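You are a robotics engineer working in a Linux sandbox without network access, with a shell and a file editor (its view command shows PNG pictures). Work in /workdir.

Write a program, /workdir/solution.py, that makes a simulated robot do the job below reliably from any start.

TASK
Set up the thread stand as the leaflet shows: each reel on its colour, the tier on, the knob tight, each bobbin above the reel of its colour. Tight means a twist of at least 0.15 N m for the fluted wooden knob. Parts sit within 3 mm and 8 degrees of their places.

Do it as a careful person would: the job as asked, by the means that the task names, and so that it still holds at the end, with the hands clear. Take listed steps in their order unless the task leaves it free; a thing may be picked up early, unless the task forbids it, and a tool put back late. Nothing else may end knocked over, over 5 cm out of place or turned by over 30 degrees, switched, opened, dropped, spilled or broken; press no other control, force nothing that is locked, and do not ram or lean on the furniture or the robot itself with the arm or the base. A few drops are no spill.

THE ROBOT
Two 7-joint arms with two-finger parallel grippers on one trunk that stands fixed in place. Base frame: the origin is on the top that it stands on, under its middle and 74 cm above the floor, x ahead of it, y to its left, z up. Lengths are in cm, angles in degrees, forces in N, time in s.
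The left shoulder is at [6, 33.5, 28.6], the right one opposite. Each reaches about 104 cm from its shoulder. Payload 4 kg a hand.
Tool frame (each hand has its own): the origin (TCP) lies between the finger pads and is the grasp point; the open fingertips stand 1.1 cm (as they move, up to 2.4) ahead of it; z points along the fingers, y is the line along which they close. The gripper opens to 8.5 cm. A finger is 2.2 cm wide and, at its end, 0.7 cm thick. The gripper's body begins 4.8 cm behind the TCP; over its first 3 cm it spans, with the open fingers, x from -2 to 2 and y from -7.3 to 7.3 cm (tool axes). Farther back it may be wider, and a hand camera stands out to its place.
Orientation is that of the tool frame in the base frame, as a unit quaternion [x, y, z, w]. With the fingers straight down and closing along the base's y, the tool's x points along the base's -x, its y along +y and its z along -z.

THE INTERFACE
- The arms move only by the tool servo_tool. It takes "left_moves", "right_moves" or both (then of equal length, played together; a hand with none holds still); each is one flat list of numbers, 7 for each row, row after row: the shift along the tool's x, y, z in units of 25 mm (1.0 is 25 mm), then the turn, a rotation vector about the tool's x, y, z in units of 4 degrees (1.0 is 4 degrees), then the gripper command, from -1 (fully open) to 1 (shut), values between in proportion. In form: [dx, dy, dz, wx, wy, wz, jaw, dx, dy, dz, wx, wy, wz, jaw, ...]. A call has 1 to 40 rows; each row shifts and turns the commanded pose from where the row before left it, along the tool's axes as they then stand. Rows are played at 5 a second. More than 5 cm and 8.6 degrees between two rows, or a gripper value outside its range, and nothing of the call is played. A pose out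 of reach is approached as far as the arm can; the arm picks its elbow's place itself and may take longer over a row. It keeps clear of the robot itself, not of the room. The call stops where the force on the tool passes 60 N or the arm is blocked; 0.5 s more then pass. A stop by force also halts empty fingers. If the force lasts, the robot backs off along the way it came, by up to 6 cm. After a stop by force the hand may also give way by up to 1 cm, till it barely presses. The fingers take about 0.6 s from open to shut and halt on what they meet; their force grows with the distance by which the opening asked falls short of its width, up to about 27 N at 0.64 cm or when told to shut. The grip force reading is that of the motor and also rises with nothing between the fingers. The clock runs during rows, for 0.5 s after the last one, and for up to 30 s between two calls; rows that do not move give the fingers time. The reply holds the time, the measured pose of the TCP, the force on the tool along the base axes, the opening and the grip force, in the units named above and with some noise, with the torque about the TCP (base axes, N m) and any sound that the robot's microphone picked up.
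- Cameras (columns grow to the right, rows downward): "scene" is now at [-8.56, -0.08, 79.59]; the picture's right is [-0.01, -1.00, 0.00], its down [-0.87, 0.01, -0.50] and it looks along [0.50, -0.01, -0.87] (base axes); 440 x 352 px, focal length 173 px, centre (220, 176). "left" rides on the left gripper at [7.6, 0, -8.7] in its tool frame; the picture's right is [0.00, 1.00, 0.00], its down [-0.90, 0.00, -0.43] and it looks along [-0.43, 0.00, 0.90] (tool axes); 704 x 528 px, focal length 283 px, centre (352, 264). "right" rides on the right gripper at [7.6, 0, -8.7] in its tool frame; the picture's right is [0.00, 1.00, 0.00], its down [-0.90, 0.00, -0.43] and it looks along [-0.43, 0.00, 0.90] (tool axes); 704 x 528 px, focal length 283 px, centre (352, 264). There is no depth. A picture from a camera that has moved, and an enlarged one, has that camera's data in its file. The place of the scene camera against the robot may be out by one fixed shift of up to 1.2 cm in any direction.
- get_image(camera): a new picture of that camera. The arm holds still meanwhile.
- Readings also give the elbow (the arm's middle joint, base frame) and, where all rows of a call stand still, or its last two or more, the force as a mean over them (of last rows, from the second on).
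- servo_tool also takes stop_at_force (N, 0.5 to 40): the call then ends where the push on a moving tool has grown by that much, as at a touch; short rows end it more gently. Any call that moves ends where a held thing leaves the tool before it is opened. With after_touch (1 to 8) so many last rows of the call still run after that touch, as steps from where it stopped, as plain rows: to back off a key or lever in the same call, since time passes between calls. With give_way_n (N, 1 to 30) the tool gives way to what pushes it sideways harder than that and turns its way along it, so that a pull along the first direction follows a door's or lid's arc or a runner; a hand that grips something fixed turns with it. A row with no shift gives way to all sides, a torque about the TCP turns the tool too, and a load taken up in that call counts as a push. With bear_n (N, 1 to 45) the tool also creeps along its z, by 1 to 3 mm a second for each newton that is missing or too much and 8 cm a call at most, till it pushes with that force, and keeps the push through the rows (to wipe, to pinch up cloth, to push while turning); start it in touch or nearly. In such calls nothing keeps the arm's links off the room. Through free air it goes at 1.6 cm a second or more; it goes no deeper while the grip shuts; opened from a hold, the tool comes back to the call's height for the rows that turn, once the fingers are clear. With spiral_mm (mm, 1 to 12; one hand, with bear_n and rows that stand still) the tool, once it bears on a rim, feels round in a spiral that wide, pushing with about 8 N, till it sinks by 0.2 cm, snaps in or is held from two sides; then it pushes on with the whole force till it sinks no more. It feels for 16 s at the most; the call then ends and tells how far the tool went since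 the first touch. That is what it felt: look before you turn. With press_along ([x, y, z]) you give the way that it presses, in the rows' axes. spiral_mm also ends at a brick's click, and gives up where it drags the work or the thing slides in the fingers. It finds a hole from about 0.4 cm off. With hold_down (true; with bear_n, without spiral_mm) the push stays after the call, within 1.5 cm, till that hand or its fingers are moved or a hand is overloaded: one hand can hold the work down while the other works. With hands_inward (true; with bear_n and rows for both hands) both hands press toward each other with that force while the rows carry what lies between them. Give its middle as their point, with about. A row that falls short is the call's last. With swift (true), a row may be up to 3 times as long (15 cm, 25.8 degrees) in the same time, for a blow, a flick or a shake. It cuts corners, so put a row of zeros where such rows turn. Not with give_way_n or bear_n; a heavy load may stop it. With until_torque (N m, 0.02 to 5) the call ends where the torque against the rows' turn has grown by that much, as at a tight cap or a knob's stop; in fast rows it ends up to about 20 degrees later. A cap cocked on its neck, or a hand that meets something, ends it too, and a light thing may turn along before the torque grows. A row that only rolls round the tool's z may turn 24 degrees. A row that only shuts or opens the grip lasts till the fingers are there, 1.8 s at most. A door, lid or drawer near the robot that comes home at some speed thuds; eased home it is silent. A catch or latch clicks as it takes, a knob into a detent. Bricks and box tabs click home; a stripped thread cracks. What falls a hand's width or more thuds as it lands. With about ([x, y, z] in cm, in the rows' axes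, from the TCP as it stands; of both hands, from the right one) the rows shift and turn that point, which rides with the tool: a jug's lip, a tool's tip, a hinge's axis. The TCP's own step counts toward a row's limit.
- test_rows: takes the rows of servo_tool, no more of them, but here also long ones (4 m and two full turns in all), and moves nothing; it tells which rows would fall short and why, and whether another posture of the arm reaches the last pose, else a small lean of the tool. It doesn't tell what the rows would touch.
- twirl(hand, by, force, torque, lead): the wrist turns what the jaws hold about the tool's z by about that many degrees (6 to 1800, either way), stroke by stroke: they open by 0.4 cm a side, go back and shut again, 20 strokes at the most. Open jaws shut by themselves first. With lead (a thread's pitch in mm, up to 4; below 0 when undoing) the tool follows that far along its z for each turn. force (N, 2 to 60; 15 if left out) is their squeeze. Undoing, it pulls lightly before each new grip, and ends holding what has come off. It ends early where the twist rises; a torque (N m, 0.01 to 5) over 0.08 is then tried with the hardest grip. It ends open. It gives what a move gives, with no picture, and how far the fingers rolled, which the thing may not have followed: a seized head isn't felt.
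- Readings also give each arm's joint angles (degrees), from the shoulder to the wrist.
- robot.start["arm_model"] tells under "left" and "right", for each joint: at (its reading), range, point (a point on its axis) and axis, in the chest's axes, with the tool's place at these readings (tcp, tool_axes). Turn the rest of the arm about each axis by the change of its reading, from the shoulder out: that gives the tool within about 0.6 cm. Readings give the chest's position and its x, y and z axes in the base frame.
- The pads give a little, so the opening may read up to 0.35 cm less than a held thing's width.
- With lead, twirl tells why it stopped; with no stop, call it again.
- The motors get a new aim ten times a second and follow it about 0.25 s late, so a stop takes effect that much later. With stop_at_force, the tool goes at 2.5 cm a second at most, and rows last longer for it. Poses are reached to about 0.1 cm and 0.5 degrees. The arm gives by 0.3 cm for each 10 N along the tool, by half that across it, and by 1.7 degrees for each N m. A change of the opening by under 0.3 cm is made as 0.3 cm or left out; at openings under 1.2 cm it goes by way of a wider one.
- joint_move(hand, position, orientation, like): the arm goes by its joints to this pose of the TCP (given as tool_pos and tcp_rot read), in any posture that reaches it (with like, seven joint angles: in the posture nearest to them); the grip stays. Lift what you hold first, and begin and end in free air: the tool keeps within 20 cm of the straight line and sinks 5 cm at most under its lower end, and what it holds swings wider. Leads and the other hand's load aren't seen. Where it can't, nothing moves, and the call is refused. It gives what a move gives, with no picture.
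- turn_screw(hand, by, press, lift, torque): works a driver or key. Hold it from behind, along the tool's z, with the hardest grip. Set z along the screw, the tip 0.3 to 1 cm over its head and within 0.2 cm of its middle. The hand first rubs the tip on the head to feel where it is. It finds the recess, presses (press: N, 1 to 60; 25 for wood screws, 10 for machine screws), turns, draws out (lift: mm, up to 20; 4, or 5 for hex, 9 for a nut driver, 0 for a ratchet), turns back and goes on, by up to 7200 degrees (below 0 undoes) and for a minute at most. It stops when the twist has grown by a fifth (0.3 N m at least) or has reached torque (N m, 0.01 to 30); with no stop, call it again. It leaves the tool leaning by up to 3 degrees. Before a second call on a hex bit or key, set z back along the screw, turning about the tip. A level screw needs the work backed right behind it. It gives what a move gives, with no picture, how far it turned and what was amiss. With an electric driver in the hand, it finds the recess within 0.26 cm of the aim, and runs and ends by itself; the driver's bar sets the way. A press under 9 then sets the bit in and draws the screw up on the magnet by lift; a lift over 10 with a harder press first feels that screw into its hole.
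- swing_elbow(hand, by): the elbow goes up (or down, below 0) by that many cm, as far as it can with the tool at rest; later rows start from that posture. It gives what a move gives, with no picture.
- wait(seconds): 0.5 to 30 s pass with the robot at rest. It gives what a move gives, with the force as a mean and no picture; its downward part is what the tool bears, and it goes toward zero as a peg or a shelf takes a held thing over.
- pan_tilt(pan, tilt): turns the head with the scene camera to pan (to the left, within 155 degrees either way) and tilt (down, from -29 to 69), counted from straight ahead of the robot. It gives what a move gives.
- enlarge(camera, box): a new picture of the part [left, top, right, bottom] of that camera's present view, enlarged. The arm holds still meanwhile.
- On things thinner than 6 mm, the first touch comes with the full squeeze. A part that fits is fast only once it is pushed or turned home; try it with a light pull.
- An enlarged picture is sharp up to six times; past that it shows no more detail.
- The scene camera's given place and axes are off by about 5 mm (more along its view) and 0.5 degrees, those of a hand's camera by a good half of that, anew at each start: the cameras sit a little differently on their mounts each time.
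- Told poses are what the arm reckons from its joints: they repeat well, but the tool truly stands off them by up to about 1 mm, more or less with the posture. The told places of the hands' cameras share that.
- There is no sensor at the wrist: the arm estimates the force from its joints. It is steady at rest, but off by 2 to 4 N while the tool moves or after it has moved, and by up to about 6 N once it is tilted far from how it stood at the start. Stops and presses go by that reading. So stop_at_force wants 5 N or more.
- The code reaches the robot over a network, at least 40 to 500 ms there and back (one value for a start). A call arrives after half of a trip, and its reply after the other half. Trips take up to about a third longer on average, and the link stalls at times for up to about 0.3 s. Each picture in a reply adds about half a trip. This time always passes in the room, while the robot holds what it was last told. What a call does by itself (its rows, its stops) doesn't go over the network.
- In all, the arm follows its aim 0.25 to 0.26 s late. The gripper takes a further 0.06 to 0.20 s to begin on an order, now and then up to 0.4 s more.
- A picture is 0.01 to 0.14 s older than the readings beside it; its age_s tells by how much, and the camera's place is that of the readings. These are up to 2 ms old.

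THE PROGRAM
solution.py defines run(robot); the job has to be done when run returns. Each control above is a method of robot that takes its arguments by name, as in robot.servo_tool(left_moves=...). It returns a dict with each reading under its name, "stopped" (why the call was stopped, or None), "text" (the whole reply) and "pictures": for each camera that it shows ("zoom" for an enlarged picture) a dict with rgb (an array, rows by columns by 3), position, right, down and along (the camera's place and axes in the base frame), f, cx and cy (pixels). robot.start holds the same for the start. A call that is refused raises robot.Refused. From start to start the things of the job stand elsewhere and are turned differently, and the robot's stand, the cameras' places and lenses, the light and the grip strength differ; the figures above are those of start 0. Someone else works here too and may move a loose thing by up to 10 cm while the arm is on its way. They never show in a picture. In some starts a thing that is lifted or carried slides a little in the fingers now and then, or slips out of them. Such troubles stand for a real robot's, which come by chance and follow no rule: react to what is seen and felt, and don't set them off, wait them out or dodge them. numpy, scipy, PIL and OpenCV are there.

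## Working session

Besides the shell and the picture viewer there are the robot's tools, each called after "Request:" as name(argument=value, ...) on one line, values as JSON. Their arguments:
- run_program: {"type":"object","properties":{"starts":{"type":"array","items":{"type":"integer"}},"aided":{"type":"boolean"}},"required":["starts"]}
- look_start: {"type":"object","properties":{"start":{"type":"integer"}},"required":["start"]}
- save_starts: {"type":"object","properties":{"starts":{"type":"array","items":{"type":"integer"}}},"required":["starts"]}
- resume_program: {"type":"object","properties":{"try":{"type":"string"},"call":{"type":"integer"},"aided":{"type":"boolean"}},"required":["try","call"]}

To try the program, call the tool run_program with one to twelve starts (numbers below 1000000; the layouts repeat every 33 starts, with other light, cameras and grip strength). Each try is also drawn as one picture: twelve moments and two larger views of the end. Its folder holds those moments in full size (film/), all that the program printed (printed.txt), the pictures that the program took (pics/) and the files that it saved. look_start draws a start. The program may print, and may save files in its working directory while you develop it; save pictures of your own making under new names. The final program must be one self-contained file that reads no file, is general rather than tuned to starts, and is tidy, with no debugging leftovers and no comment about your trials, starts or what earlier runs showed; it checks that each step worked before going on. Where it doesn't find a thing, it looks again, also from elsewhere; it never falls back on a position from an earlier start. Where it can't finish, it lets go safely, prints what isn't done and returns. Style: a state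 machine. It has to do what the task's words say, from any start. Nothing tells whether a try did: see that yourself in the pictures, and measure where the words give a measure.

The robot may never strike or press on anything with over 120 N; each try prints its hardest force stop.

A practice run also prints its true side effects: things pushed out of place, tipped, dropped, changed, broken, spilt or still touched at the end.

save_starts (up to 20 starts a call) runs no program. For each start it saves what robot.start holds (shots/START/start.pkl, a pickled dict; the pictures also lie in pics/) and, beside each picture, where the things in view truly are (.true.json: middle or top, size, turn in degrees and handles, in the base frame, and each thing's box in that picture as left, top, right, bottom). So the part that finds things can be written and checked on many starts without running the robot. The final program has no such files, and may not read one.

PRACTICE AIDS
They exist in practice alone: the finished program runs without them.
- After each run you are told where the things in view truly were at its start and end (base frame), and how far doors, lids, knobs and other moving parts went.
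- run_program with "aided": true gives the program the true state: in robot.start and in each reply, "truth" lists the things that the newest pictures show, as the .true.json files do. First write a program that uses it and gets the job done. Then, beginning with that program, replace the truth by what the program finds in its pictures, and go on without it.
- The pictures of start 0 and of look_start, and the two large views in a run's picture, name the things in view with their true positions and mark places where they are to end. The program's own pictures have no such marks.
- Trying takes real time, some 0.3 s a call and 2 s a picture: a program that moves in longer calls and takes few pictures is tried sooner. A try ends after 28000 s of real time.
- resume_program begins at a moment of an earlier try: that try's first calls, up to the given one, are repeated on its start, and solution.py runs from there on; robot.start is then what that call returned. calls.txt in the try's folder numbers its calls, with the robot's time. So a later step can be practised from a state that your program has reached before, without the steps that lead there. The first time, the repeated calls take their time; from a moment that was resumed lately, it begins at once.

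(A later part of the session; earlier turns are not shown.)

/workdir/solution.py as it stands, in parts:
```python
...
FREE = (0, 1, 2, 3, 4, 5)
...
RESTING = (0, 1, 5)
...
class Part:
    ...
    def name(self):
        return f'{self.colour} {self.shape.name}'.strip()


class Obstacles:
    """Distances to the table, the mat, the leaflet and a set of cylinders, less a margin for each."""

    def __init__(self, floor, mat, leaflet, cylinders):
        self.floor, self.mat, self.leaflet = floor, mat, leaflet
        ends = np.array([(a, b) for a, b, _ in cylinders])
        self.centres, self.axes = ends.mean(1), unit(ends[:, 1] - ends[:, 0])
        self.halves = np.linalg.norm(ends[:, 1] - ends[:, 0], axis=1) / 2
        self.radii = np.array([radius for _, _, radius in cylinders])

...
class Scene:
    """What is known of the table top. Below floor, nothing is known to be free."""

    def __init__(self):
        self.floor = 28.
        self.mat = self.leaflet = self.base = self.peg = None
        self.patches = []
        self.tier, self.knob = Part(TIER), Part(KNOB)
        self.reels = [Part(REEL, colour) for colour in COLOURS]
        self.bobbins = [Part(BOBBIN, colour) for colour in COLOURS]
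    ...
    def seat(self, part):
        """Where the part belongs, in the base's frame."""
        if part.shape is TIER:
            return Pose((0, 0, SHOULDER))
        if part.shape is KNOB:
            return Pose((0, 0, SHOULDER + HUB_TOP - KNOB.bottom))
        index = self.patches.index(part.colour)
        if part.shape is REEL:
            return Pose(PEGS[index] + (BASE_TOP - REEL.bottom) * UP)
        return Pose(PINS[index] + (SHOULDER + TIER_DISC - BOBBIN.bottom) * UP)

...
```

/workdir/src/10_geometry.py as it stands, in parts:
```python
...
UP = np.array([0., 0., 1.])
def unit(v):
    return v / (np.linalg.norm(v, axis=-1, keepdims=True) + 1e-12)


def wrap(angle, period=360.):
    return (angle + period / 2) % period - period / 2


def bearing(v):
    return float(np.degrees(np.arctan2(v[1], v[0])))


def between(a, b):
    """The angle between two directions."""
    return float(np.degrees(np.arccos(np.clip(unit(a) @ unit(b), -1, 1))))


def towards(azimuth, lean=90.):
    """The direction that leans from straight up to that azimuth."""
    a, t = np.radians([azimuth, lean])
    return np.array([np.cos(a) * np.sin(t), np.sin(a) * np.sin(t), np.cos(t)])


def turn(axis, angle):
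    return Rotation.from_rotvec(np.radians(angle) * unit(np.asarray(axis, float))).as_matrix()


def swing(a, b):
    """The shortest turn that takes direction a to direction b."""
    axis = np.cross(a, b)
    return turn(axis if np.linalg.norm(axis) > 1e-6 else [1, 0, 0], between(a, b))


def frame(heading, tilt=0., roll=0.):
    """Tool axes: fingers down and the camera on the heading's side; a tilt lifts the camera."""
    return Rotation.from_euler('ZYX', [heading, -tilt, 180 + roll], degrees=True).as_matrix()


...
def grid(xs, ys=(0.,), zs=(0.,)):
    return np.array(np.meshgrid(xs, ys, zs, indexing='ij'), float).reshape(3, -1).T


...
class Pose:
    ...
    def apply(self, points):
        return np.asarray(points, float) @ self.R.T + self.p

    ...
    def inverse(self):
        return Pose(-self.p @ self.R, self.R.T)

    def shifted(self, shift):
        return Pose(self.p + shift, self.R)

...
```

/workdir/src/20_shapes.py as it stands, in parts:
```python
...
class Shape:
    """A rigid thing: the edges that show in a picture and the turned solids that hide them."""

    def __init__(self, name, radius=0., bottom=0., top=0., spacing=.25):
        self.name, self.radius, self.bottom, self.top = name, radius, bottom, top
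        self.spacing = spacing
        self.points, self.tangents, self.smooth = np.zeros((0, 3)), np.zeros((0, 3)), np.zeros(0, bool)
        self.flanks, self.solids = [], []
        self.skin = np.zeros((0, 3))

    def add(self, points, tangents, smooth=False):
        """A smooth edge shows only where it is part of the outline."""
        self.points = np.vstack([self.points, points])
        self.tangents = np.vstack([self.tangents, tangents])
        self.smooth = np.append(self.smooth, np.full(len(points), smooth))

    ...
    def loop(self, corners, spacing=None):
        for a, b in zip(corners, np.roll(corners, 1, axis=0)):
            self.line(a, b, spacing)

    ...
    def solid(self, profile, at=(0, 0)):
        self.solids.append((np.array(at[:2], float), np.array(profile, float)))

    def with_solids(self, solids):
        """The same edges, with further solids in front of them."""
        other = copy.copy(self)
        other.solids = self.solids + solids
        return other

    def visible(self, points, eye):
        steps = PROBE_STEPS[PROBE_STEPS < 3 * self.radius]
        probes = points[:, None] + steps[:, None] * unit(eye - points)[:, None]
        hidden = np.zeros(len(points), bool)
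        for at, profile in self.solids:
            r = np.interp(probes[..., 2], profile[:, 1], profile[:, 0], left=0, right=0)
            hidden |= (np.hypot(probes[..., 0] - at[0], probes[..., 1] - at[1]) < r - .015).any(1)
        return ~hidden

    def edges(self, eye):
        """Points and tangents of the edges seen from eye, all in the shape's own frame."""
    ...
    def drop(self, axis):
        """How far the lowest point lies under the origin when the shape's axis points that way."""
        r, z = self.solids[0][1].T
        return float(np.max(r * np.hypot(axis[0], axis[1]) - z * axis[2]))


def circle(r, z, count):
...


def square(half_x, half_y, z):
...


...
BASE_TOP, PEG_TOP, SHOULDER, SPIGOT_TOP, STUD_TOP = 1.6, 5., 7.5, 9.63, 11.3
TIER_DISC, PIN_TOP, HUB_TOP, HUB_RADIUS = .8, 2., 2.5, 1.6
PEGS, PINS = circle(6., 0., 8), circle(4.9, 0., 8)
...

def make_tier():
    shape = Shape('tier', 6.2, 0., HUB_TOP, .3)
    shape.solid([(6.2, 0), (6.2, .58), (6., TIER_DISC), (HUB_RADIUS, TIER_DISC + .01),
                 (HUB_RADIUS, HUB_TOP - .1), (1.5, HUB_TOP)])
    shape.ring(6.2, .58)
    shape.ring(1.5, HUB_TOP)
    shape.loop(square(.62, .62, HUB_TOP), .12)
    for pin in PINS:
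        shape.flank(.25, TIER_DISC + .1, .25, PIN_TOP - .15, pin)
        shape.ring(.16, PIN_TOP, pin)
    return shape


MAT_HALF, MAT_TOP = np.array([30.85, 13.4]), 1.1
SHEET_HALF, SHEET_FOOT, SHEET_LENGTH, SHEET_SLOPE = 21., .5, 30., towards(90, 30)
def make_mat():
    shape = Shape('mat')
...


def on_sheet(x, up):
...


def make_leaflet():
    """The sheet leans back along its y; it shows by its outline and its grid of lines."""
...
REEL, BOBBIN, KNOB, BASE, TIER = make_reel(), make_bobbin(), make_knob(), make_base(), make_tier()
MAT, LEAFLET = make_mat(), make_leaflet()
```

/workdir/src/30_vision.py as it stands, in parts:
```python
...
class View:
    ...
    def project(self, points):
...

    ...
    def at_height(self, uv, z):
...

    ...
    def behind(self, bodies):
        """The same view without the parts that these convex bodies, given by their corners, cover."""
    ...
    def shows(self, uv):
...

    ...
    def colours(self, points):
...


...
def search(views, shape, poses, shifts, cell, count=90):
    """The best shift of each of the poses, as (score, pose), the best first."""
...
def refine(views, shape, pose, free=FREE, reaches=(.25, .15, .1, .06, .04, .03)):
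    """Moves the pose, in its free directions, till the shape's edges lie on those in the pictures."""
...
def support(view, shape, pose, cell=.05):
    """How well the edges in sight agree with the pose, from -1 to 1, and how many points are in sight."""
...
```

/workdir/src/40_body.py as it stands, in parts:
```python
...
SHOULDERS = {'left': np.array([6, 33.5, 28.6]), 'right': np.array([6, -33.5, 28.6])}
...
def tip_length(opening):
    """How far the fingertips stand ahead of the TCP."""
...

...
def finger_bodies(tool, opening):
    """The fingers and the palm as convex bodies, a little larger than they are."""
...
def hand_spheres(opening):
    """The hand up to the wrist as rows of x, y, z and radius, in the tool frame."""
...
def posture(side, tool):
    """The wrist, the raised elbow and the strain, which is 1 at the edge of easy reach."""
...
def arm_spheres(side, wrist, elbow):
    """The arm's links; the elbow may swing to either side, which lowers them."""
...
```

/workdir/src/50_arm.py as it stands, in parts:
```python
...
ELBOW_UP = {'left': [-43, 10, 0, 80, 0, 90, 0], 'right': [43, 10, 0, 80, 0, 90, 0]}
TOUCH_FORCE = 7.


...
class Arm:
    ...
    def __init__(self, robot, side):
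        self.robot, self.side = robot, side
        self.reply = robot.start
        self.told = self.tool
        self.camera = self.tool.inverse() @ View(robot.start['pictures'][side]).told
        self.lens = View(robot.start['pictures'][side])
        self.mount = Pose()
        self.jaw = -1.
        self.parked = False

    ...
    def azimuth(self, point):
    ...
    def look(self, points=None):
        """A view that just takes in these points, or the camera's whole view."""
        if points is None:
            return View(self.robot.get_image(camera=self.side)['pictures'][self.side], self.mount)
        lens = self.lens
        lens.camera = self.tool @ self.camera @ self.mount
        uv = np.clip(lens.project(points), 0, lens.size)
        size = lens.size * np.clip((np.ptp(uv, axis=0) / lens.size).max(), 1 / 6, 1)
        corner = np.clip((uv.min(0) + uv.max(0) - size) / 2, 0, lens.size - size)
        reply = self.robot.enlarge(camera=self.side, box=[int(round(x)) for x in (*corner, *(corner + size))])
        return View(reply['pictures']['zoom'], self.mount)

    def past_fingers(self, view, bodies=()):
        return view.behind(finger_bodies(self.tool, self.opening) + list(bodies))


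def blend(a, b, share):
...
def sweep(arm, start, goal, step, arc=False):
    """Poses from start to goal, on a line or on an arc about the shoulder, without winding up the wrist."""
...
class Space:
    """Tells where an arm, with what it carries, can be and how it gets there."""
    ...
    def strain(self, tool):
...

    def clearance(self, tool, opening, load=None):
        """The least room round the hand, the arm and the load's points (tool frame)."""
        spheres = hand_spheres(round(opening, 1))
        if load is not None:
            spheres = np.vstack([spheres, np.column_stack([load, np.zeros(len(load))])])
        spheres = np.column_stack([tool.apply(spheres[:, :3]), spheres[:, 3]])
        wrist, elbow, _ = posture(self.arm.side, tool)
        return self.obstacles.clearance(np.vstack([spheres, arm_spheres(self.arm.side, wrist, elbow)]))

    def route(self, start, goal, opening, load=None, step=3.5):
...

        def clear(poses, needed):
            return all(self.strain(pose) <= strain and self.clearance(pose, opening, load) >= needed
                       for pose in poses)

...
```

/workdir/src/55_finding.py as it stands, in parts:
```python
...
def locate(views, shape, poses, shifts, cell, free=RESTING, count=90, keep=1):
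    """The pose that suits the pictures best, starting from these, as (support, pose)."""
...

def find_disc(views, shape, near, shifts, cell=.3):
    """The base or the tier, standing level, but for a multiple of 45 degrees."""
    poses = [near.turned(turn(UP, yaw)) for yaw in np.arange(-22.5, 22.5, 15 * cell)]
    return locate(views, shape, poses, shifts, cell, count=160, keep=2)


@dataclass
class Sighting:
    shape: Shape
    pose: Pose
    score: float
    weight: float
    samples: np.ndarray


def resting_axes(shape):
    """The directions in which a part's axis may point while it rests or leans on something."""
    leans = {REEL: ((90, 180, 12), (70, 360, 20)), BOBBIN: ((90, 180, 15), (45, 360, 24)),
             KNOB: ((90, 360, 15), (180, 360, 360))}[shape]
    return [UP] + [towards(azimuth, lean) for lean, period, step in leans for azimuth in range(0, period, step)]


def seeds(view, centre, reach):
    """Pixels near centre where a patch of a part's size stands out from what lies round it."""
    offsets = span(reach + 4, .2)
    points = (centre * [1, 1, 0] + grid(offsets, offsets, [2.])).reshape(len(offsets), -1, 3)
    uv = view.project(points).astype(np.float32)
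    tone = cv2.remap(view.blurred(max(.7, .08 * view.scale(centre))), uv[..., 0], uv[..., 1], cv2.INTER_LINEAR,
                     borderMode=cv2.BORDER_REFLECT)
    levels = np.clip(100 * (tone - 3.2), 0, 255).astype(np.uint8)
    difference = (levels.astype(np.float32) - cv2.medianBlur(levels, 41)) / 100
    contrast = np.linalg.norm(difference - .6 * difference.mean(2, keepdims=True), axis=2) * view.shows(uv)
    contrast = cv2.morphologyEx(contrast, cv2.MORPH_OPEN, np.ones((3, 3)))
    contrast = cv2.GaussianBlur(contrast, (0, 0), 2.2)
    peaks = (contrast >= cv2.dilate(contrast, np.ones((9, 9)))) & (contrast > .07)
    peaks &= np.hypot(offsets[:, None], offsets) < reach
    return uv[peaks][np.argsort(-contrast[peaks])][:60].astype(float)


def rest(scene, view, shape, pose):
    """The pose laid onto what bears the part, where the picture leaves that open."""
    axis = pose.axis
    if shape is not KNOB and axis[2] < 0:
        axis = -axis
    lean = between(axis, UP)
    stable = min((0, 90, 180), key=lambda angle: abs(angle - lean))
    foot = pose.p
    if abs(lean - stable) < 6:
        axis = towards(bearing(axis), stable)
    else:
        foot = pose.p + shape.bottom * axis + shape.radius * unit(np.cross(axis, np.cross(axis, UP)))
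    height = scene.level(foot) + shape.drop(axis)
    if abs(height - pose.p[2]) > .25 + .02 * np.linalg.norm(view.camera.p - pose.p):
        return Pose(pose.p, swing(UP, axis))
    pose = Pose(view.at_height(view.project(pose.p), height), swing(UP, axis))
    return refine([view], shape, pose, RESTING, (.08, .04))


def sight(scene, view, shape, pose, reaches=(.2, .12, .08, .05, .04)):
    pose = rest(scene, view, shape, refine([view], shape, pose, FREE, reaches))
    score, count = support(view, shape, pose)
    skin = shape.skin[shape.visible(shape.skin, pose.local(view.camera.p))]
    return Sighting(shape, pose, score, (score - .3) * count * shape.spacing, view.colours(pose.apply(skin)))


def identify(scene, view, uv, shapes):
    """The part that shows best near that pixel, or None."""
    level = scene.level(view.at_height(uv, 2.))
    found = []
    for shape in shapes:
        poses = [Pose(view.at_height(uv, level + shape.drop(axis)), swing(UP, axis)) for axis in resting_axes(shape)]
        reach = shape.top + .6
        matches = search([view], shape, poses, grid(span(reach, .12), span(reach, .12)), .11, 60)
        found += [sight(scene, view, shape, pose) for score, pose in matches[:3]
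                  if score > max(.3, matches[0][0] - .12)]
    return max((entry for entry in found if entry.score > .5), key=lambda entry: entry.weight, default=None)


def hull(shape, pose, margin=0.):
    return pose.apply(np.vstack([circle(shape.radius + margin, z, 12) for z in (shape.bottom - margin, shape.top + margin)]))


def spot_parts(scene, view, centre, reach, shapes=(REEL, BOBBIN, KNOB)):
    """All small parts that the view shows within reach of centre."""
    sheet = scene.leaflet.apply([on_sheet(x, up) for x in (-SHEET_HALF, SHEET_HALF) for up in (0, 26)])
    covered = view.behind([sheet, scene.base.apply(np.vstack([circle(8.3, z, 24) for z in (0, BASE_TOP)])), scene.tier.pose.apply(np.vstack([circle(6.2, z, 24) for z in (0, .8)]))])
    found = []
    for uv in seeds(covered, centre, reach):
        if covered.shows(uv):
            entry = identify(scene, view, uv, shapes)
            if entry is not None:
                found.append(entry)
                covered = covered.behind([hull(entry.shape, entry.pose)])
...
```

View /workdir/v/a.png

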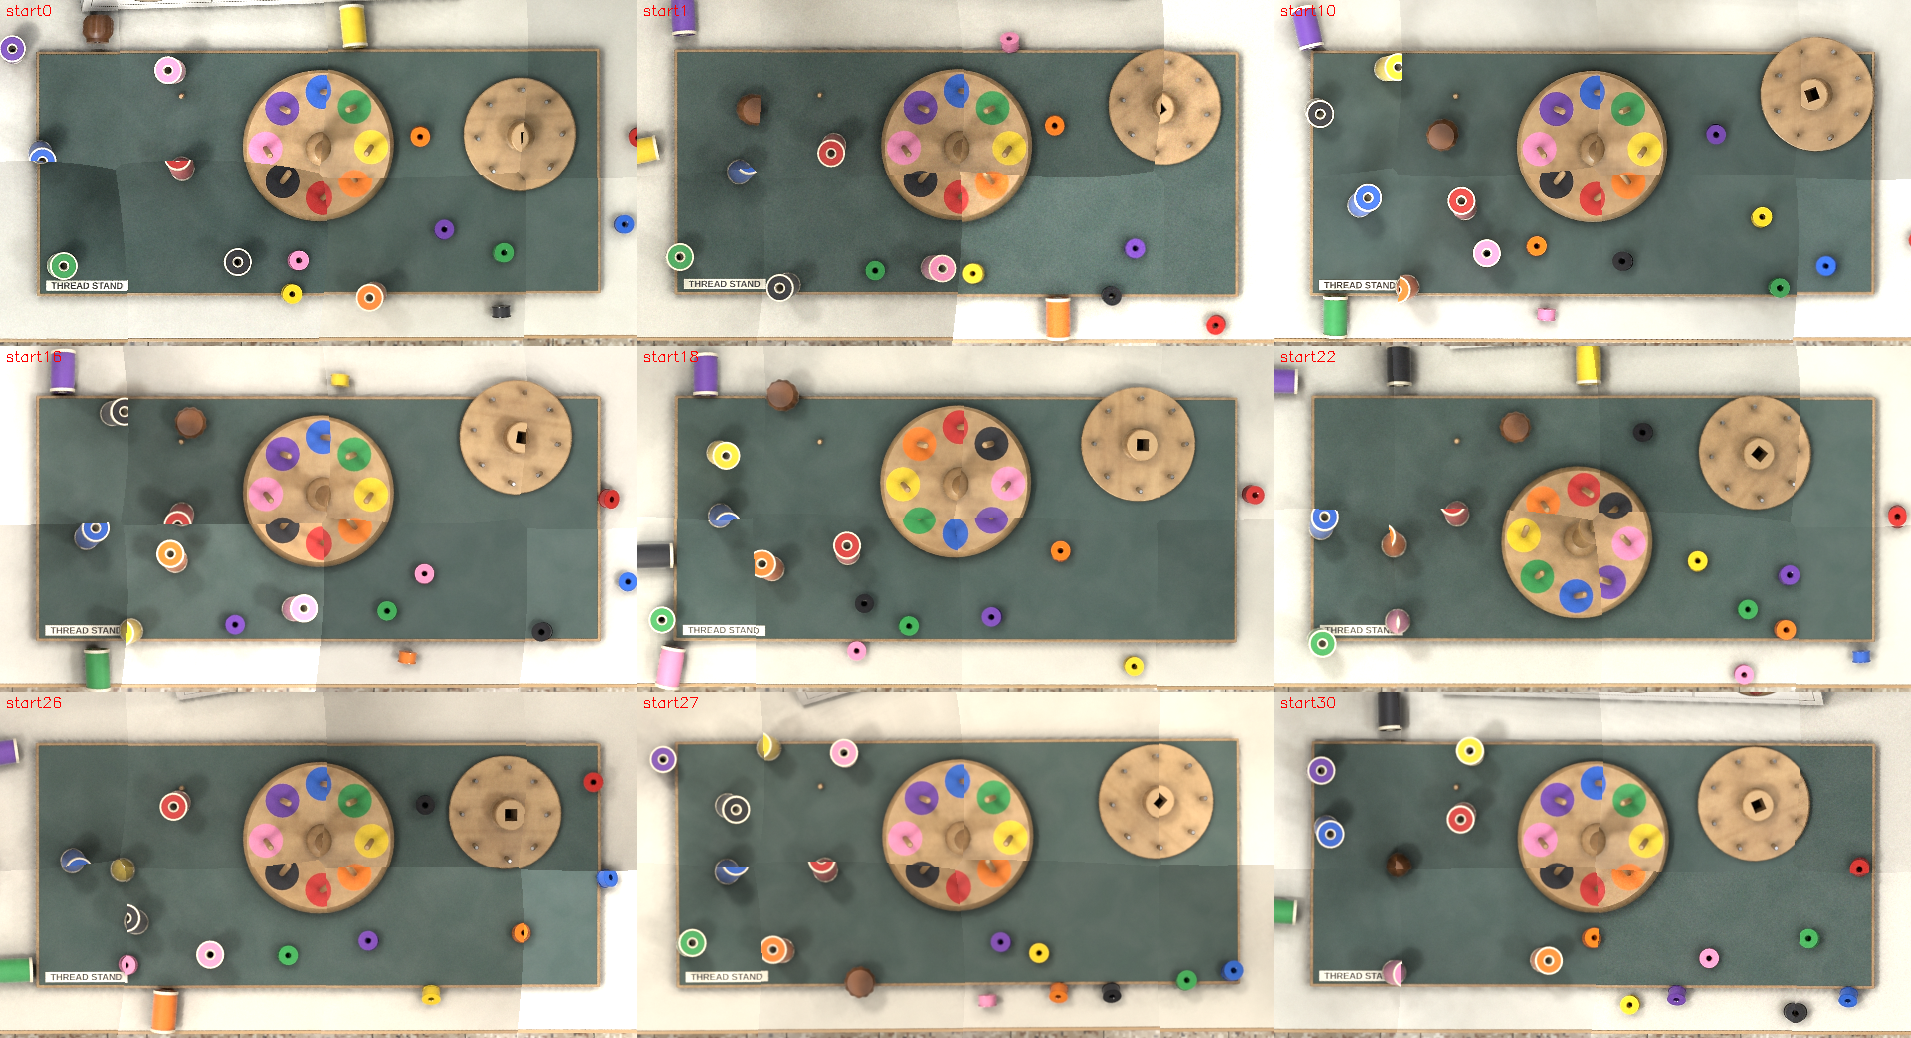

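```bash
cd /workdir && python - <<'E'
s=open('src/20_shapes.py').read()
a=s.index('    def with_solids');b=s.index('    def visible')
s=s[:a]+'''    def include(self, other, at, edges):
        """Takes in another shape that stands upright at that place, with or without its edges."""
        for centre, profile in other.solids:
            self.solid(profile + [0, at[2]], centre + at[:2])
        if edges:
            self.add(other.points + at, other.tangents)
            self.flanks += [np.add(flank, [*at, 0, 0]) for flank in other.flanks]

    @functools.cached_property
    def body(self):
        """Points on the outside of the shape's main solid."""
        r, z = self.solids[0][1].T
        rings = [(r[0] * share, z[0]) for share in np.arange(0, 1, 1.2 / r[0])]
        rings += [(np.interp(height, z, r), height) for height in np.linspace(z[0], z[-1], 5)]
        return np.vstack([circle(radius, height, max(1, int(9 * radius))) for radius, height in rings])

'''+s[b:]
s=s.replace('''    def __init__(self, name, radius=0., bottom=0., top=0., spacing=.25):''','''    def __init__(self, name, radius=0., bottom=0., top=0., spacing=.25):''')
s=s.replace('''def make_tier():''','''def make_hole():
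    shape = Shape('hole')
    shape.loop(square(.62, .62, HUB_TOP), .12)
    return shape


def make_tier():''').replace("    shape.ring(1.5, HUB_TOP)\n    shape.loop(square(.62, .62, HUB_TOP), .12)\n","    shape.ring(1.5, HUB_TOP)\n    shape.include(make_hole(), np.zeros(3), edges=True)\n")
s=s.replace("MAT_HALF, MAT_TOP = np.array([30.85, 13.4]), 1.1","MAT_HALF, MAT_TOP, MAT_PEG = np.array([30.85, 13.4]), 1.1, np.array([-15.1, 8.35, 1.1])")
s=s.replace("MAT, LEAFLET = make_mat(), make_leaflet()","HOLE, MAT, LEAFLET = make_hole(), make_mat(), make_leaflet()")
s+='''

def hull(shape, pose, margin=0.):
    heights = shape.bottom - margin, shape.top + margin
    return pose.apply(np.vstack([circle(shape.radius + margin, z, 16) for z in heights]))


def bodies(shape, pose, margin=.1):
    """Convex bodies that cover the shape: the base and the tier are a disc with a stem."""
    layers = {BASE: ((BASE.radius, 0, BASE_TOP), (1.5, 0, SPIGOT_TOP), (.3, 0, STUD_TOP)),
              TIER: ((TIER.radius, 0, TIER_DISC), (5.2, 0, PIN_TOP), (HUB_RADIUS, 0, HUB_TOP))}
    return [pose.apply(np.vstack([circle(radius + margin, z, 24) for z in heights]))
            for radius, *heights in layers.get(shape, [(shape.radius, shape.bottom, shape.top)])]
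'''
open('src/20_shapes.py','w').write(s)
E
cat > src/45_scene.py <<'E'
# ----------------------------------------------------------------- the scene

COLOURS = ('green', 'yellow', 'orange', 'red', 'black', 'pink', 'purple', 'blue')


@dataclass(eq=False)
class Part:
    """A part of the kit. While its pose is None it is in a hand or has to be looked for."""
    shape: Shape
    colour: str = ''
    pose: Pose = None
    fitted: bool = False
    last_place: np.ndarray = None
    failed_grips: list = field(default_factory=list)
    decoys: list = field(default_factory=list)

    @property
    def name(self):
        return f'{self.colour} {self.shape.name}'.strip()

    def lose(self, place):
        self.pose, self.fitted, self.last_place = None, False, place


class Obstacles:
    """Distances to the table, the mat, the leaflet and a set of cylinders, less a margin for each."""

    def __init__(self, floor, mat, leaflet, cylinders):
        self.floor, self.mat, self.leaflet = floor, mat, leaflet
        ends = np.array([(a, b) for a, b, _ in cylinders])
        self.centres, self.axes = ends.mean(1), unit(ends[:, 1] - ends[:, 0])
        self.halves = np.linalg.norm(ends[:, 1] - ends[:, 0], axis=1) / 2
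        self.radii = np.array([radius for _, _, radius in cylinders])

    def to_ground(self, points):
        distance = points[:, 2] - self.floor
        if self.mat is not None:
            local = self.mat.local(points)
            over = np.column_stack([abs(local[:, :2]) - MAT_HALF, local[:, 2] - MAT_TOP])
            distance = np.minimum(distance, np.linalg.norm(np.maximum(over, 0), axis=1) + np.minimum(over.max(1), 0))
        return distance - .1

    def to_things(self, points):
        along = points @ self.axes.T - (self.centres * self.axes).sum(1)
        squared = (points ** 2).sum(1)[:, None] - 2 * points @ self.centres.T + (self.centres ** 2).sum(1)
        out, up = np.sqrt(np.maximum(squared - along ** 2, 0)) - self.radii, abs(along) - self.halves
        distance = np.hypot(np.maximum(out, 0), np.maximum(up, 0)) + np.minimum(np.maximum(out, up), 0)
        distance = distance.min(1) - .12
        if self.leaflet is not None:
            x, y, z = (self.leaflet.local(points) - on_sheet(0, 0)).T
            faces = [abs(x) - SHEET_HALF, z * SHEET_SLOPE[1] - y * SHEET_SLOPE[2], -y,
                     z - SHEET_LENGTH * SHEET_SLOPE[2], y - 22]
            distance = np.minimum(distance, np.max(faces, axis=0) - .3 - .03 * np.clip(z, 0, 26))
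        return distance

    def clearance(self, spheres, floor=0.):
        points = spheres[:, :3]
        distance = np.minimum(np.minimum(self.to_ground(points), points[:, 2] - floor), self.to_things(points))
        return float((distance - spheres[:, 3]).min())


class Scene:
    """What is known of the table top. Below floor, nothing is known to be free."""

    def __init__(self):
        self.floor = 28.
        self.mat = self.leaflet = self.base = None
        self.patches = []
        self.tier, self.knob = Part(TIER), Part(KNOB)
        self.reels = [Part(REEL, colour) for colour in COLOURS]
        self.bobbins = [Part(BOBBIN, colour) for colour in COLOURS]
        self.parts = self.reels + [self.tier, self.knob] + self.bobbins

    def loose(self):
        return [part for part in self.parts if part.pose is not None and not part.fitted]

    def levels(self, point, margin=0.):
        """The heights of what a thing may rest on within that margin of the point, the likeliest first."""
        discs = [(self.pose_of(self.tier), TIER.radius, TIER_DISC), (self.base, BASE.radius, BASE_TOP)]
        surfaces = [(np.linalg.norm((point - pose.p)[:2]) - radius, pose.p[2] + top)
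                    for pose, radius, top in discs if pose is not None]
        surfaces += [((abs(self.mat.local(point)[:2]) - MAT_HALF).max(), MAT_TOP), (-np.inf, 0.)]
        return [height for outside, height in sorted(surfaces, key=lambda surface: surface[0] > 0) if outside <= margin]

    def seat(self, part):
        """Where the part belongs, in the base's frame."""
        if part.shape is TIER:
            return Pose((0, 0, SHOULDER))
        if part.shape is KNOB:
            return Pose((0, 0, SHOULDER + HUB_TOP - KNOB.bottom))
        index = self.patches.index(part.colour)
        if part.shape is REEL:
            return Pose(PEGS[index] + (BASE_TOP - REEL.bottom) * UP)
        return Pose(PINS[index] + (SHOULDER + TIER_DISC - BOBBIN.bottom) * UP)

    def pose_of(self, part):
        return self.base @ self.seat(part) if part.fitted else part.pose

    def stand_shape(self):
        """The stand as it is by now, in the base's frame, with the edges of its upper level."""
        shape = Shape('stand', BASE.radius, 0., STUD_TOP, .4)
        shape.include(BASE, np.zeros(3), edges=not self.tier.fitted)
        for part in self.parts:
            if part.fitted:
                at = self.seat(part).p
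                shape.include(part.shape, at, edges=part is self.tier)
                if part.shape is (BOBBIN if self.tier.fitted else REEL):
                    shape.ring(part.shape.radius, at[2] + part.shape.top, at)
        return shape

    def cylinders(self, without=()):
        def stack(pose, *layers, at=np.zeros(3)):
            return [(pose.apply(at + low * UP), pose.apply(at + high * UP), radius) for radius, low, high in layers]

        found = stack(Pose(), (8, 0, 70))
        for shoulder in SHOULDERS.values():
            found += stack(Pose(shoulder * [1, 1, 0]), (7, 0, 20))
        if self.mat is not None:
            found += stack(self.mat, (.45, 0, 1.1), at=MAT_PEG)
        if self.base is not None:
            found += stack(self.base, (BASE.radius, 0, BASE_TOP), (1.6, BASE_TOP, SHOULDER),
                           (.85, SHOULDER, SPIGOT_TOP), (.3, SPIGOT_TOP, STUD_TOP))
            for peg in PEGS:
                found += stack(self.base, (.3, BASE_TOP, PEG_TOP), at=peg)
        for part in self.parts:
            pose, shape = self.pose_of(part), part.shape
            if pose is None or part in without:
                continue
            if shape is TIER:
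                found += stack(pose, (TIER.radius, 0, TIER_DISC), (HUB_RADIUS, TIER_DISC, HUB_TOP))
                for pin in PINS:
                    found += stack(pose, (.25, TIER_DISC, PIN_TOP), at=pin)
            else:
                found += stack(pose, (shape.radius, shape.bottom, shape.top))
        return found
E
python - <<'E'
s=open('/workdir/src/55_finding.py').read()
a=s.index('def find_disc');b=s.index('def resting_axes');c=s.index('def rest(')
s=s[:a]+'''def find_disc(views, shape, near, shifts, cell=.3):
    """The base or the tier, standing level, but for a multiple of 45 degrees."""
    poses = [near.turned(turn(UP, yaw)) for yaw in np.arange(-22.5, 22.5, 15 * cell)]
    return locate(views, shape, poses, shifts, cell, count=160, keep=2)


WOOD = np.array([160., 130., 96.])
HUES = {'red': 2, 'orange': 25, 'yellow': 50, 'green': 130, 'blue': 221, 'purple': 267, 'pink': 337}


def colour_gain(views, base):
    """The gain that gives the base's wood its true colour in these views of one camera."""
    return WOOD / np.median(np.vstack([view.colours(base.apply(circle(3.2, BASE_TOP, 24))) for view in views]), axis=0)


def colour_of(shape, samples):
    """The colour that a part of this shape has by these samples ('' for the knob), or None if it can be none."""
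    if len(samples) < 5:
        return None
    chroma = samples[:, 0] - samples[:, 1:].mean(1) + .866j * (samples[:, 1] - samples[:, 2])
    vivid = abs(chroma) >= np.percentile(abs(chroma), 55)
    hue, strength = np.angle(chroma[vivid].mean(), deg=True), abs(chroma[vivid].mean())
    saturation, shade = strength / samples[vivid].max(1).mean(), np.percentile(samples.mean(1), 40)
    if shape is KNOB:
        return '' if abs(hue - 22) < 9 and .2 < saturation < .62 and strength < 75 and shade < 115 else None
    if strength < 12:
        return 'black' if shade < 70 else None
    name = min(HUES, key=lambda name: abs(wrap(hue - HUES[name])))
    needed = (.5, 55) if name in ('orange', 'yellow') else (.22, 26)
    return name if abs(wrap(hue - HUES[name])) < 14 and saturation > needed[0] and strength > needed[1] else None


def read_patches(views, stand, base):
    """The colour round each peg, or None where it doesn't show."""
    names = []
    for peg in PEGS:
        ring = peg + circle(1.55, BASE_TOP + .05, 24)
        samples = [view.colours(base.apply(ring[stand.visible(ring, base.local(view.camera.p))])) for view in views]
        names.append(colour_of(REEL, np.vstack(samples)))
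    return names


@dataclass
class Sighting:
    shape: Shape
    colour: str
    pose: Pose
    score: float
    weight: float


'''+s[b:c]+'''def rest(scene, view, shape, pose):
    """The pose laid onto what bears the part, where the picture leaves that open."""
    distance = np.linalg.norm(view.camera.p - pose.p)
    axis = pose.axis if shape is KNOB or pose.axis[2] > 0 else -pose.axis
    lean = between(axis, UP)
    stable = min((0, 90, 180), key=lambda angle: abs(angle - lean))
    if abs(lean - stable) < 2 + distance / 8:
        axis = towards(bearing(axis), stable)
    heights = np.array(scene.levels(pose.p, shape.top + shape.radius)) + shape.drop(axis)
    likeliest = scene.levels(pose.p)[0] + shape.drop(axis)
    height = heights[np.argmin(abs(heights - pose.p[2]) + .01 * distance * (heights != likeliest))]
    if abs(height - pose.p[2]) > .2 + .025 * distance:
        return Pose(pose.p, swing(UP, axis))
    pose = Pose(view.at_height(view.project(pose.p), height), swing(UP, axis))
    return refine([view], shape, pose, RESTING, (.08, .04))


def judge(view, shape, pose):
    """The sighting of a part at that pose, or None if edges or colour speak against it."""
    score, count = support(view, shape, pose)
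    skin = shape.skin[shape.visible(shape.skin, pose.local(view.camera.p))]
    colour = colour_of(shape, view.colours(pose.apply(skin)))
    if score > .48 and colour is not None:
        return Sighting(shape, colour, pose, score, (score - .35) * count * shape.spacing)
    return None


def sight(scene, view, shape, pose):
    return judge(view, shape, rest(scene, view, shape, refine([view], shape, pose, FREE, (.2, .12, .08, .05, .04))))


def identify(scene, view, uv, shapes, levels=(None,)):
    """The part that shows best near that pixel, or None."""
    found = []
    for shape, level in itertools.product(shapes, levels):
        if level is None:
            level = scene.levels(view.at_height(uv, 2.))[0]
        poses = [Pose(view.at_height(uv, level + shape.drop(axis)), swing(UP, axis)) for axis in resting_axes(shape)]
        reach = shape.top + .6
        matches = search([view], shape, poses, grid(span(reach, .12), span(reach, .12)), .11, 60)
        found += [sight(scene, view, shape, pose) for score, pose in matches[:3]
                  if score > max(.3, matches[0][0] - .12)]
    return max(filter(None, found), key=lambda entry: entry.weight, default=None)


def distinct(found):
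    """Of sightings that take up the same place, the best; the best come first."""
    kept = []
    for entry in sorted(found, key=lambda entry: -entry.weight):
        if all(np.linalg.norm((entry.pose.p - other.pose.p)[:2]) > .7 * (entry.shape.radius + other.shape.radius)
               for other in kept):
            kept.append(entry)
    return kept


def spot_parts(scene, view, centre, reach):
    """The small parts that the view shows on the mat and the table within reach of centre."""
    covers = bodies(BASE, scene.base)
    covers.append(scene.leaflet.apply([on_sheet(x, up) for x in (-SHEET_HALF, SHEET_HALF) for up in (0, 29)]))
    for part in scene.parts:
        if part.fitted or (part is scene.tier and part.pose is not None):
            covers += bodies(part.shape, scene.pose_of(part))
    clear = view.behind(covers)
    found, left = [], clear
    for uv in seeds(clear, centre, reach):
        entry = identify(scene, view, uv, (REEL, BOBBIN, KNOB)) if left.shows(uv) else None
        if entry is not None and clear.shows(view.project(entry.pose.p)):
            found.append(entry)
            left = left.behind(bodies(entry.shape, entry.pose, 0.))
    return found


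def spot_on_stand(scene, view, part):
    """A part that has fallen onto the stand."""
    tops = [BASE_TOP, BASE_TOP + 2 * REEL.top] + [SHOULDER + TIER_DISC] * scene.tier.fitted
    clear = view.behind([body for other in scene.parts if other.fitted and other.colour == part.colour
                         for body in bodies(other.shape, scene.pose_of(other))])
    found = [identify(scene, view, uv, (part.shape,), scene.base.p[2] + np.array(tops))
             for uv in seeds(clear, scene.base.p, 12)]
    return [entry for entry in found if entry is not None and entry.colour == part.colour and entry.score > .58
            and clear.shows(view.project(entry.pose.p))]


def note(scene, found):
    """Takes sightings into the scene. Only a clear one moves a part far. Returns the parts that were seen."""
    seen = []
    for entry in distinct(found):
        part = next(part for part in scene.parts if (part.shape, part.colour) == (entry.shape, entry.colour))
        if part.fitted or part in seen:
            continue
        near = part.pose is not None and np.linalg.norm(part.pose.p - entry.pose.p) < 2.5
        doubted = any(np.linalg.norm(place - entry.pose.p) < 1.5 for place in part.decoys)
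        if near or entry.score > .78 or (part.pose is None and not doubted):
            part.pose = entry.pose
            seen.append(part)
    return seen


def find_held(view, shape, expected, tool):
    """A part between the fingers, where it may have slid and turned, as (support, pose)."""
    best = locate([view], shape, [expected], grid(span(.4, .08), [0], span(.4, .08)) @ tool.R.T, .08, FREE)
    if best[0] < .62:
        poses = [expected.turned(turn(tool.R[:, 1], angle)) for angle in span(30 if shape is TIER else 90, 6)]
        shifts = grid(span(1.8, .1), [0], span(2.4, .15)) @ tool.R.T
        best = max(best, locate([view], shape, poses, shifts, .12, FREE, keep=4), key=lambda entry: entry[0])
    if shape is TIER:
        turns = [best[1] @ Pose(R=turn(UP, yaw)) for yaw in (0, 45)]
        return best[0], max(turns, key=lambda pose: support(view, HOLE, pose, .08)[0])
    return best
'''
open('/workdir/src/55_finding.py','w').write(s)

s=open('/workdir/src/50_arm.py').read()
s=s.replace("        self.mount = Pose()\n","        self.mount, self.gain = Pose(), 1.\n").replace("['pictures'][self.side], self.mount)","['pictures'][self.side], self.mount, self.gain)").replace("['zoom'], self.mount)","['zoom'], self.mount, self.gain)")
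s=s.replace("TOUCH_FORCE = 7.","TOUCH_FORCE = 7.\nTALLEST_LOOSE = MAT_TOP + 2 * REEL.top")
s=s.replace('''    def past_fingers(self, view, bodies=()):
        return view.behind(finger_bodies(self.tool, self.opening) + list(bodies))''','''    def past_fingers(self, view):
        return view.behind(finger_bodies(self.tool, self.opening))''')
s=s.replace("def clearance(self, tool, opening, load=None):","def clearance(self, tool, opening, load=None, floor=0.):").replace("arm_spheres(self.arm.side, wrist, elbow)]))","arm_spheres(self.arm.side, wrist, elbow)]), floor)")
a=s.index('        def clear(poses, needed)')
s=s[:a]+'''        def clear(poses, needed, floor=0.):
            return all(self.strain(pose) <= strain and self.clearance(pose, opening, load, floor) >= needed
                       for pose in poses)

        needs = (min(room - .05, 1.),) if start.gap(goal)[0] < 3 else (1.2, TALLEST_LOOSE)
        if clear(sweep(self.arm, start, goal, 1.), *needs):
            return sweep(self.arm, start, goal, step)
        low, high = sorted([start.p[2], goal.p[2]])
        for z, arc in itertools.product(sorted([high, *np.arange(low + 1.5, 44, 1.5)]), (False, True)):
            over_start, over_goal = (Pose((*pose.p[:2], max(z, pose.p[2])), pose.R) for pose in (start, goal))
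            legs = [(start, over_start, False), (over_start, over_goal, arc), (over_goal, goal, False)]
            if (clear([over_start, over_goal] + sweep(self.arm, over_start, over_goal, 1.2, arc), 1.2, TALLEST_LOOSE)
                    and clear(sweep(self.arm, start, over_start, 1.2) + sweep(self.arm, over_goal, goal, 1.2),
                              min(room, 0) - .1)):
                return [pose for a, b, on_arc in legs for pose in sweep(self.arm, a, b, step, on_arc) + [b]]
        return None
'''
open('/workdir/src/50_arm.py','w').write(s)
E
cat > src/60_planning.py <<'E'
# ------------------------------------------------------------------ planning


@dataclass(frozen=True)
class Handling:
    """How a kind of part is held, set down and fitted."""
    width: float      # between the pads
    hold: float       # where on its axis the pads go
    bites: tuple      # how far the fingertips go past that point
    leans: tuple      # leans from which it comes to rest when let go, each with a cost
    drop: float       # how far it may fall when let go
    entry: float      # how far it slides down from the tip of its peg to its seat


HANDLING = {
    REEL: Handling(2.68, 1., (.7, .35), ((0, 0.), (90, 4.)), .15, PEG_TOP - BASE_TOP),
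    BOBBIN: Handling(2.05, .25, (.6, .3), ((0, 0.), (15, .4), (28, .9), (90, 5.)), .45, PIN_TOP - TIER_DISC),
    KNOB: Handling(3.3, .2, (.7, .35), ((0, 0.), (90, 4.)), .15, STUD_TOP - SHOULDER - HUB_TOP),
    TIER: Handling(3.2, 1.75, (.65, .3), ((0, 0.),), .15, STUD_TOP - SHOULDER),
}
SEAT_GAP, FREE_GAP = .28, .6


@dataclass
class Grip:
    arm: Arm
    tool: Pose
    opening: float

    @property
    def hover(self):
        return self.tool.shifted(1.5 * UP - 5.5 * self.tool.axis)


def strain_cost(strain):
    return np.inf if strain > 1.06 else 3 * max(strain - .7, 0) + 40 * max(strain - .97, 0)


def room_cost(room):
    return np.inf if room < 0 else 2 * max(.4 - room, 0)


def cheapest(options, assess):
    """The result with the least cost, as (cost, result). Each option comes with a lower bound of its cost."""
    best = np.inf, None
    for bound, *option in sorted(options, key=lambda option: option[0]):
        if bound >= best[0]:
            break
        extra, result = assess(*option)
        if bound + extra < best[0]:
            best = bound + extra, result
    return best


def presentations(shape, held, lean):
    """Poses of the tool, heading along x, in which a held part is at the origin with that lean."""
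    for end, side in itertools.product((1, -1) if shape in (REEL, BOBBIN) else (1,), (1, -1) if lean else (1,)):
        axis, wanted = end * held.axis, towards(0, side * lean)
        tilt = wrap(180 - side * lean - np.degrees(np.arctan2(axis[0], axis[2])))
        if -60 <= tilt <= 75:
            R = swing(frame(0, tilt) @ axis, wanted) @ frame(0, tilt)
            yield tilt, Pose(-R @ held.p, R)


def stances(shape, held):
    """Ways to set a held part down on the origin, as (cost, lean, tool), the cheapest first."""
    handling, found = HANDLING[shape], []
    spheres = hand_spheres(round(handling.width + 2 * FREE_GAP, 1))
    for lean, cost in handling.leans:
        for tilt, tool in presentations(shape, held, lean):
            tool = tool.shifted(shape.drop(towards(0, lean)) * UP)
            fall = max(.15 - (tool.apply(spheres[:, :3])[:, 2] - spheres[:, 3]).min(), 0)
            if fall <= handling.drop:
                found.append((cost + 2 * fall + (tilt / 50) ** 2, lean, tool.shifted(fall * UP)))
    return sorted(found, key=lambda stance: stance[0])


class Planner:
    """Chooses grips, and places for a part, in the scene as it is known now."""

    def __init__(self, scene, arms, part, without=()):
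        self.scene, self.arms, self.part = scene, arms, part
        self.shape, self.handling = part.shape, HANDLING[part.shape]
        self.spaces = {arm: Space(arm, scene, without=without) for arm in arms}
        self.emptied = {arm: Space(arm, scene, without=[part, *without]) for arm in arms}

    def seating(self, arm, held, keep=None):
        """The tool's pose that puts the held part on its seat, as (cost, tool); keep is a heading to stay near."""
        seat, space, options = self.scene.base @ self.scene.seat(self.part), self.emptied[arm], []
        for tilt, shown in presentations(self.shape, held, 0):
            if not (abs(tilt) < 8 if self.shape is KNOB else -25 < tilt < 40):
                continue
            if self.shape is TIER:
                headings = seat.yaw - (shown @ held).yaw + np.arange(0, 360, 90)
            else:
                headings = (seat.yaw if keep is None else keep) + np.arange(0, 360, 11.25)
            for heading in headings:
                tool = Pose(seat.p, turn(UP, heading)) @ shown
                turning = tool.gap(arm.told)[1] / 400 if keep is None else abs(wrap(heading - keep)) / 15
                options.append((strain_cost(space.strain(tool)) + (tilt / 25) ** 2 + turning, tool))
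        opening = self.handling.width + 2 * SEAT_GAP
        return cheapest(options, lambda tool: (room_cost(space.clearance(tool, opening)), tool))

    def fitters(self):
        """The arms that can fit the part when they hold it from above."""
        depth = self.handling.hold + min(self.handling.bites) * -1 + tip_length(self.handling.width)
        held = Pose((0, 0, depth), frame(0))
        return [arm for arm in self.arms if self.seating(arm, held)[1] is not None] or self.arms

    def staging(self, arm, held, start, away=None):
        """The tool's pose that sets the held part down on the mat, in easy reach and with room round it."""
        space, shape = self.emptied[arm], self.shape
        inside = MAT_HALF - shape.radius - (0 if shape is TIER else 2.5)
        spots = self.scene.mat.apply(grid(*(np.linspace(-half, half, int(half) + 1) for half in inside), [MAT_TOP]))
        rooms = space.obstacles.to_things(spots + .5 * UP) - shape.radius
        if away is not None:
            rooms = np.minimum(rooms, np.linalg.norm((spots - away)[:, :2], axis=1) - 6)
        fitters, options = self.fitters(), []
        for spot, room in zip(spots[rooms > .8], rooms[rooms > .8]):
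            reach = min(strain_cost(posture(fitter.side, Pose(spot + 3 * UP, frame(fitter.azimuth(spot))))[2])
                        for fitter in fitters)
            place = np.linalg.norm((spot - start)[:2]) / 25 + .5 * max(4.5 - room, 0) + min(2 * reach, 6)
            for cost, lean, stance in stances(shape, held):
                options.append((place + cost + (lean == 90) * .5 * max(8 - room, 0), spot, lean, stance))

        def assess(spot, lean, stance):
            turned = []
            for offset in span(135, 15):
                tool = Pose(spot, turn(UP, arm.azimuth(spot) + offset)) @ stance
                turning = abs(offset) / 60 if lean == 90 else tool.gap(arm.told)[1] / 300
                turned.append((strain_cost(space.strain(tool)) + turning, tool))
            return cheapest(turned, lambda tool: (self.reachable(space, Grip(arm, tool, opening)), tool))

        opening = self.handling.width + 2 * FREE_GAP
        return cheapest(sorted(options, key=lambda option: option[0])[:150], assess)

    @staticmethod
    def reachable(space, grip):
        """The cost of the room that the hand has between its hover pose and the grip."""
        cost = room_cost(space.clearance(grip.tool, grip.opening))
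        for share in 1, .1, .25, .45, .7:
            if cost < np.inf and space.clearance(blend(grip.tool, grip.hover, share), grip.opening) < share - .1:
                return np.inf
        return cost if space.strain(grip.hover) < 1.06 else np.inf

    def attitudes(self, arm):
        """Tool axes whose closing line is level and square to the part's axis."""
        pose = self.part.pose
        if min(pose.lean, 180 - pose.lean) < 3:
            return [frame(arm.azimuth(pose.p) + offset, tilt)
                    for offset in span(135, 15) for tilt in (0, -12, -25, 12, 25, 35, 45, 55, 62, 68)]
        along = [frame(bearing(pose.axis), -pose.lean), frame(bearing(pose.axis) + 180, pose.lean)]
        return along * (pose.lean < 60) + [frame(bearing(pose.axis) + side, tilt)
                                           for side in (0, 180) for tilt in np.arange(-52.5, 70, 7.5)]

    def holds(self, R):
        """Poses of the tool with these axes that hold the part, each with a cost."""
        pose, handling = self.part.pose, self.handling
        nearer_end = np.clip(-2 * pose.axis @ R[:, 2], -1, 1) if self.shape in (REEL, BOBBIN) else 1
        for (bite_cost, bite), shift in itertools.product(zip((0, .3), handling.bites), (0, .4, -.4, .7, -.7)):
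            point = pose.p + handling.hold * nearer_end * pose.axis
            yield bite_cost + 2 * shift ** 2, Pose(point + R @ [shift, 0, bite - tip_length(handling.width)], R)

    def grip(self, to_seat=True, keep=None):
        """The best grip, with a view to where the part can go from there, as (cost, grip)."""
        outlooks, options = {}, []
        for arm in self.arms if keep is None else [keep.arm]:
            for R in self.attitudes(arm):
                holds = list(self.holds(R))
                cost = strain_cost(self.spaces[arm].strain(holds[0][1])) + (between(R[:, 2], -UP) / 50) ** 2
                cost += .4 * arm.parked + Pose(R=R).gap(arm.told)[1] / (400 if keep is None else 30)
                cost += sum(2 for side, failed in self.part.failed_grips
                            if side == arm.side and Pose(R=R).gap(failed)[1] < 20)
                options += [(cost + extra + gap_cost, arm, tool, gap) for extra, tool in holds
                            for gap, gap_cost in ((FREE_GAP, 0), (.3, .6)) if cost < np.inf]

        def outlook(arm, held):
            key = arm, *np.round([*held.p, *held.axis], 1)
            if key not in outlooks:
                staged = 3 + min((cost for cost, _, _ in stances(self.shape, held)), default=np.inf)
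                outlooks[key] = min(self.seating(arm, held)[0] if to_seat else np.inf, staged)
            return outlooks[key]

        def assess(arm, tool, gap):
            grip = Grip(arm, tool, self.handling.width + 2 * gap)
            return self.reachable(self.emptied[arm], grip), grip

        options = [(cost + outlook(arm, tool.inverse() @ self.part.pose), arm, tool, gap)
                   for cost, arm, tool, gap in options]
        return cheapest(options, assess)
E
```

```text
(no output)
```

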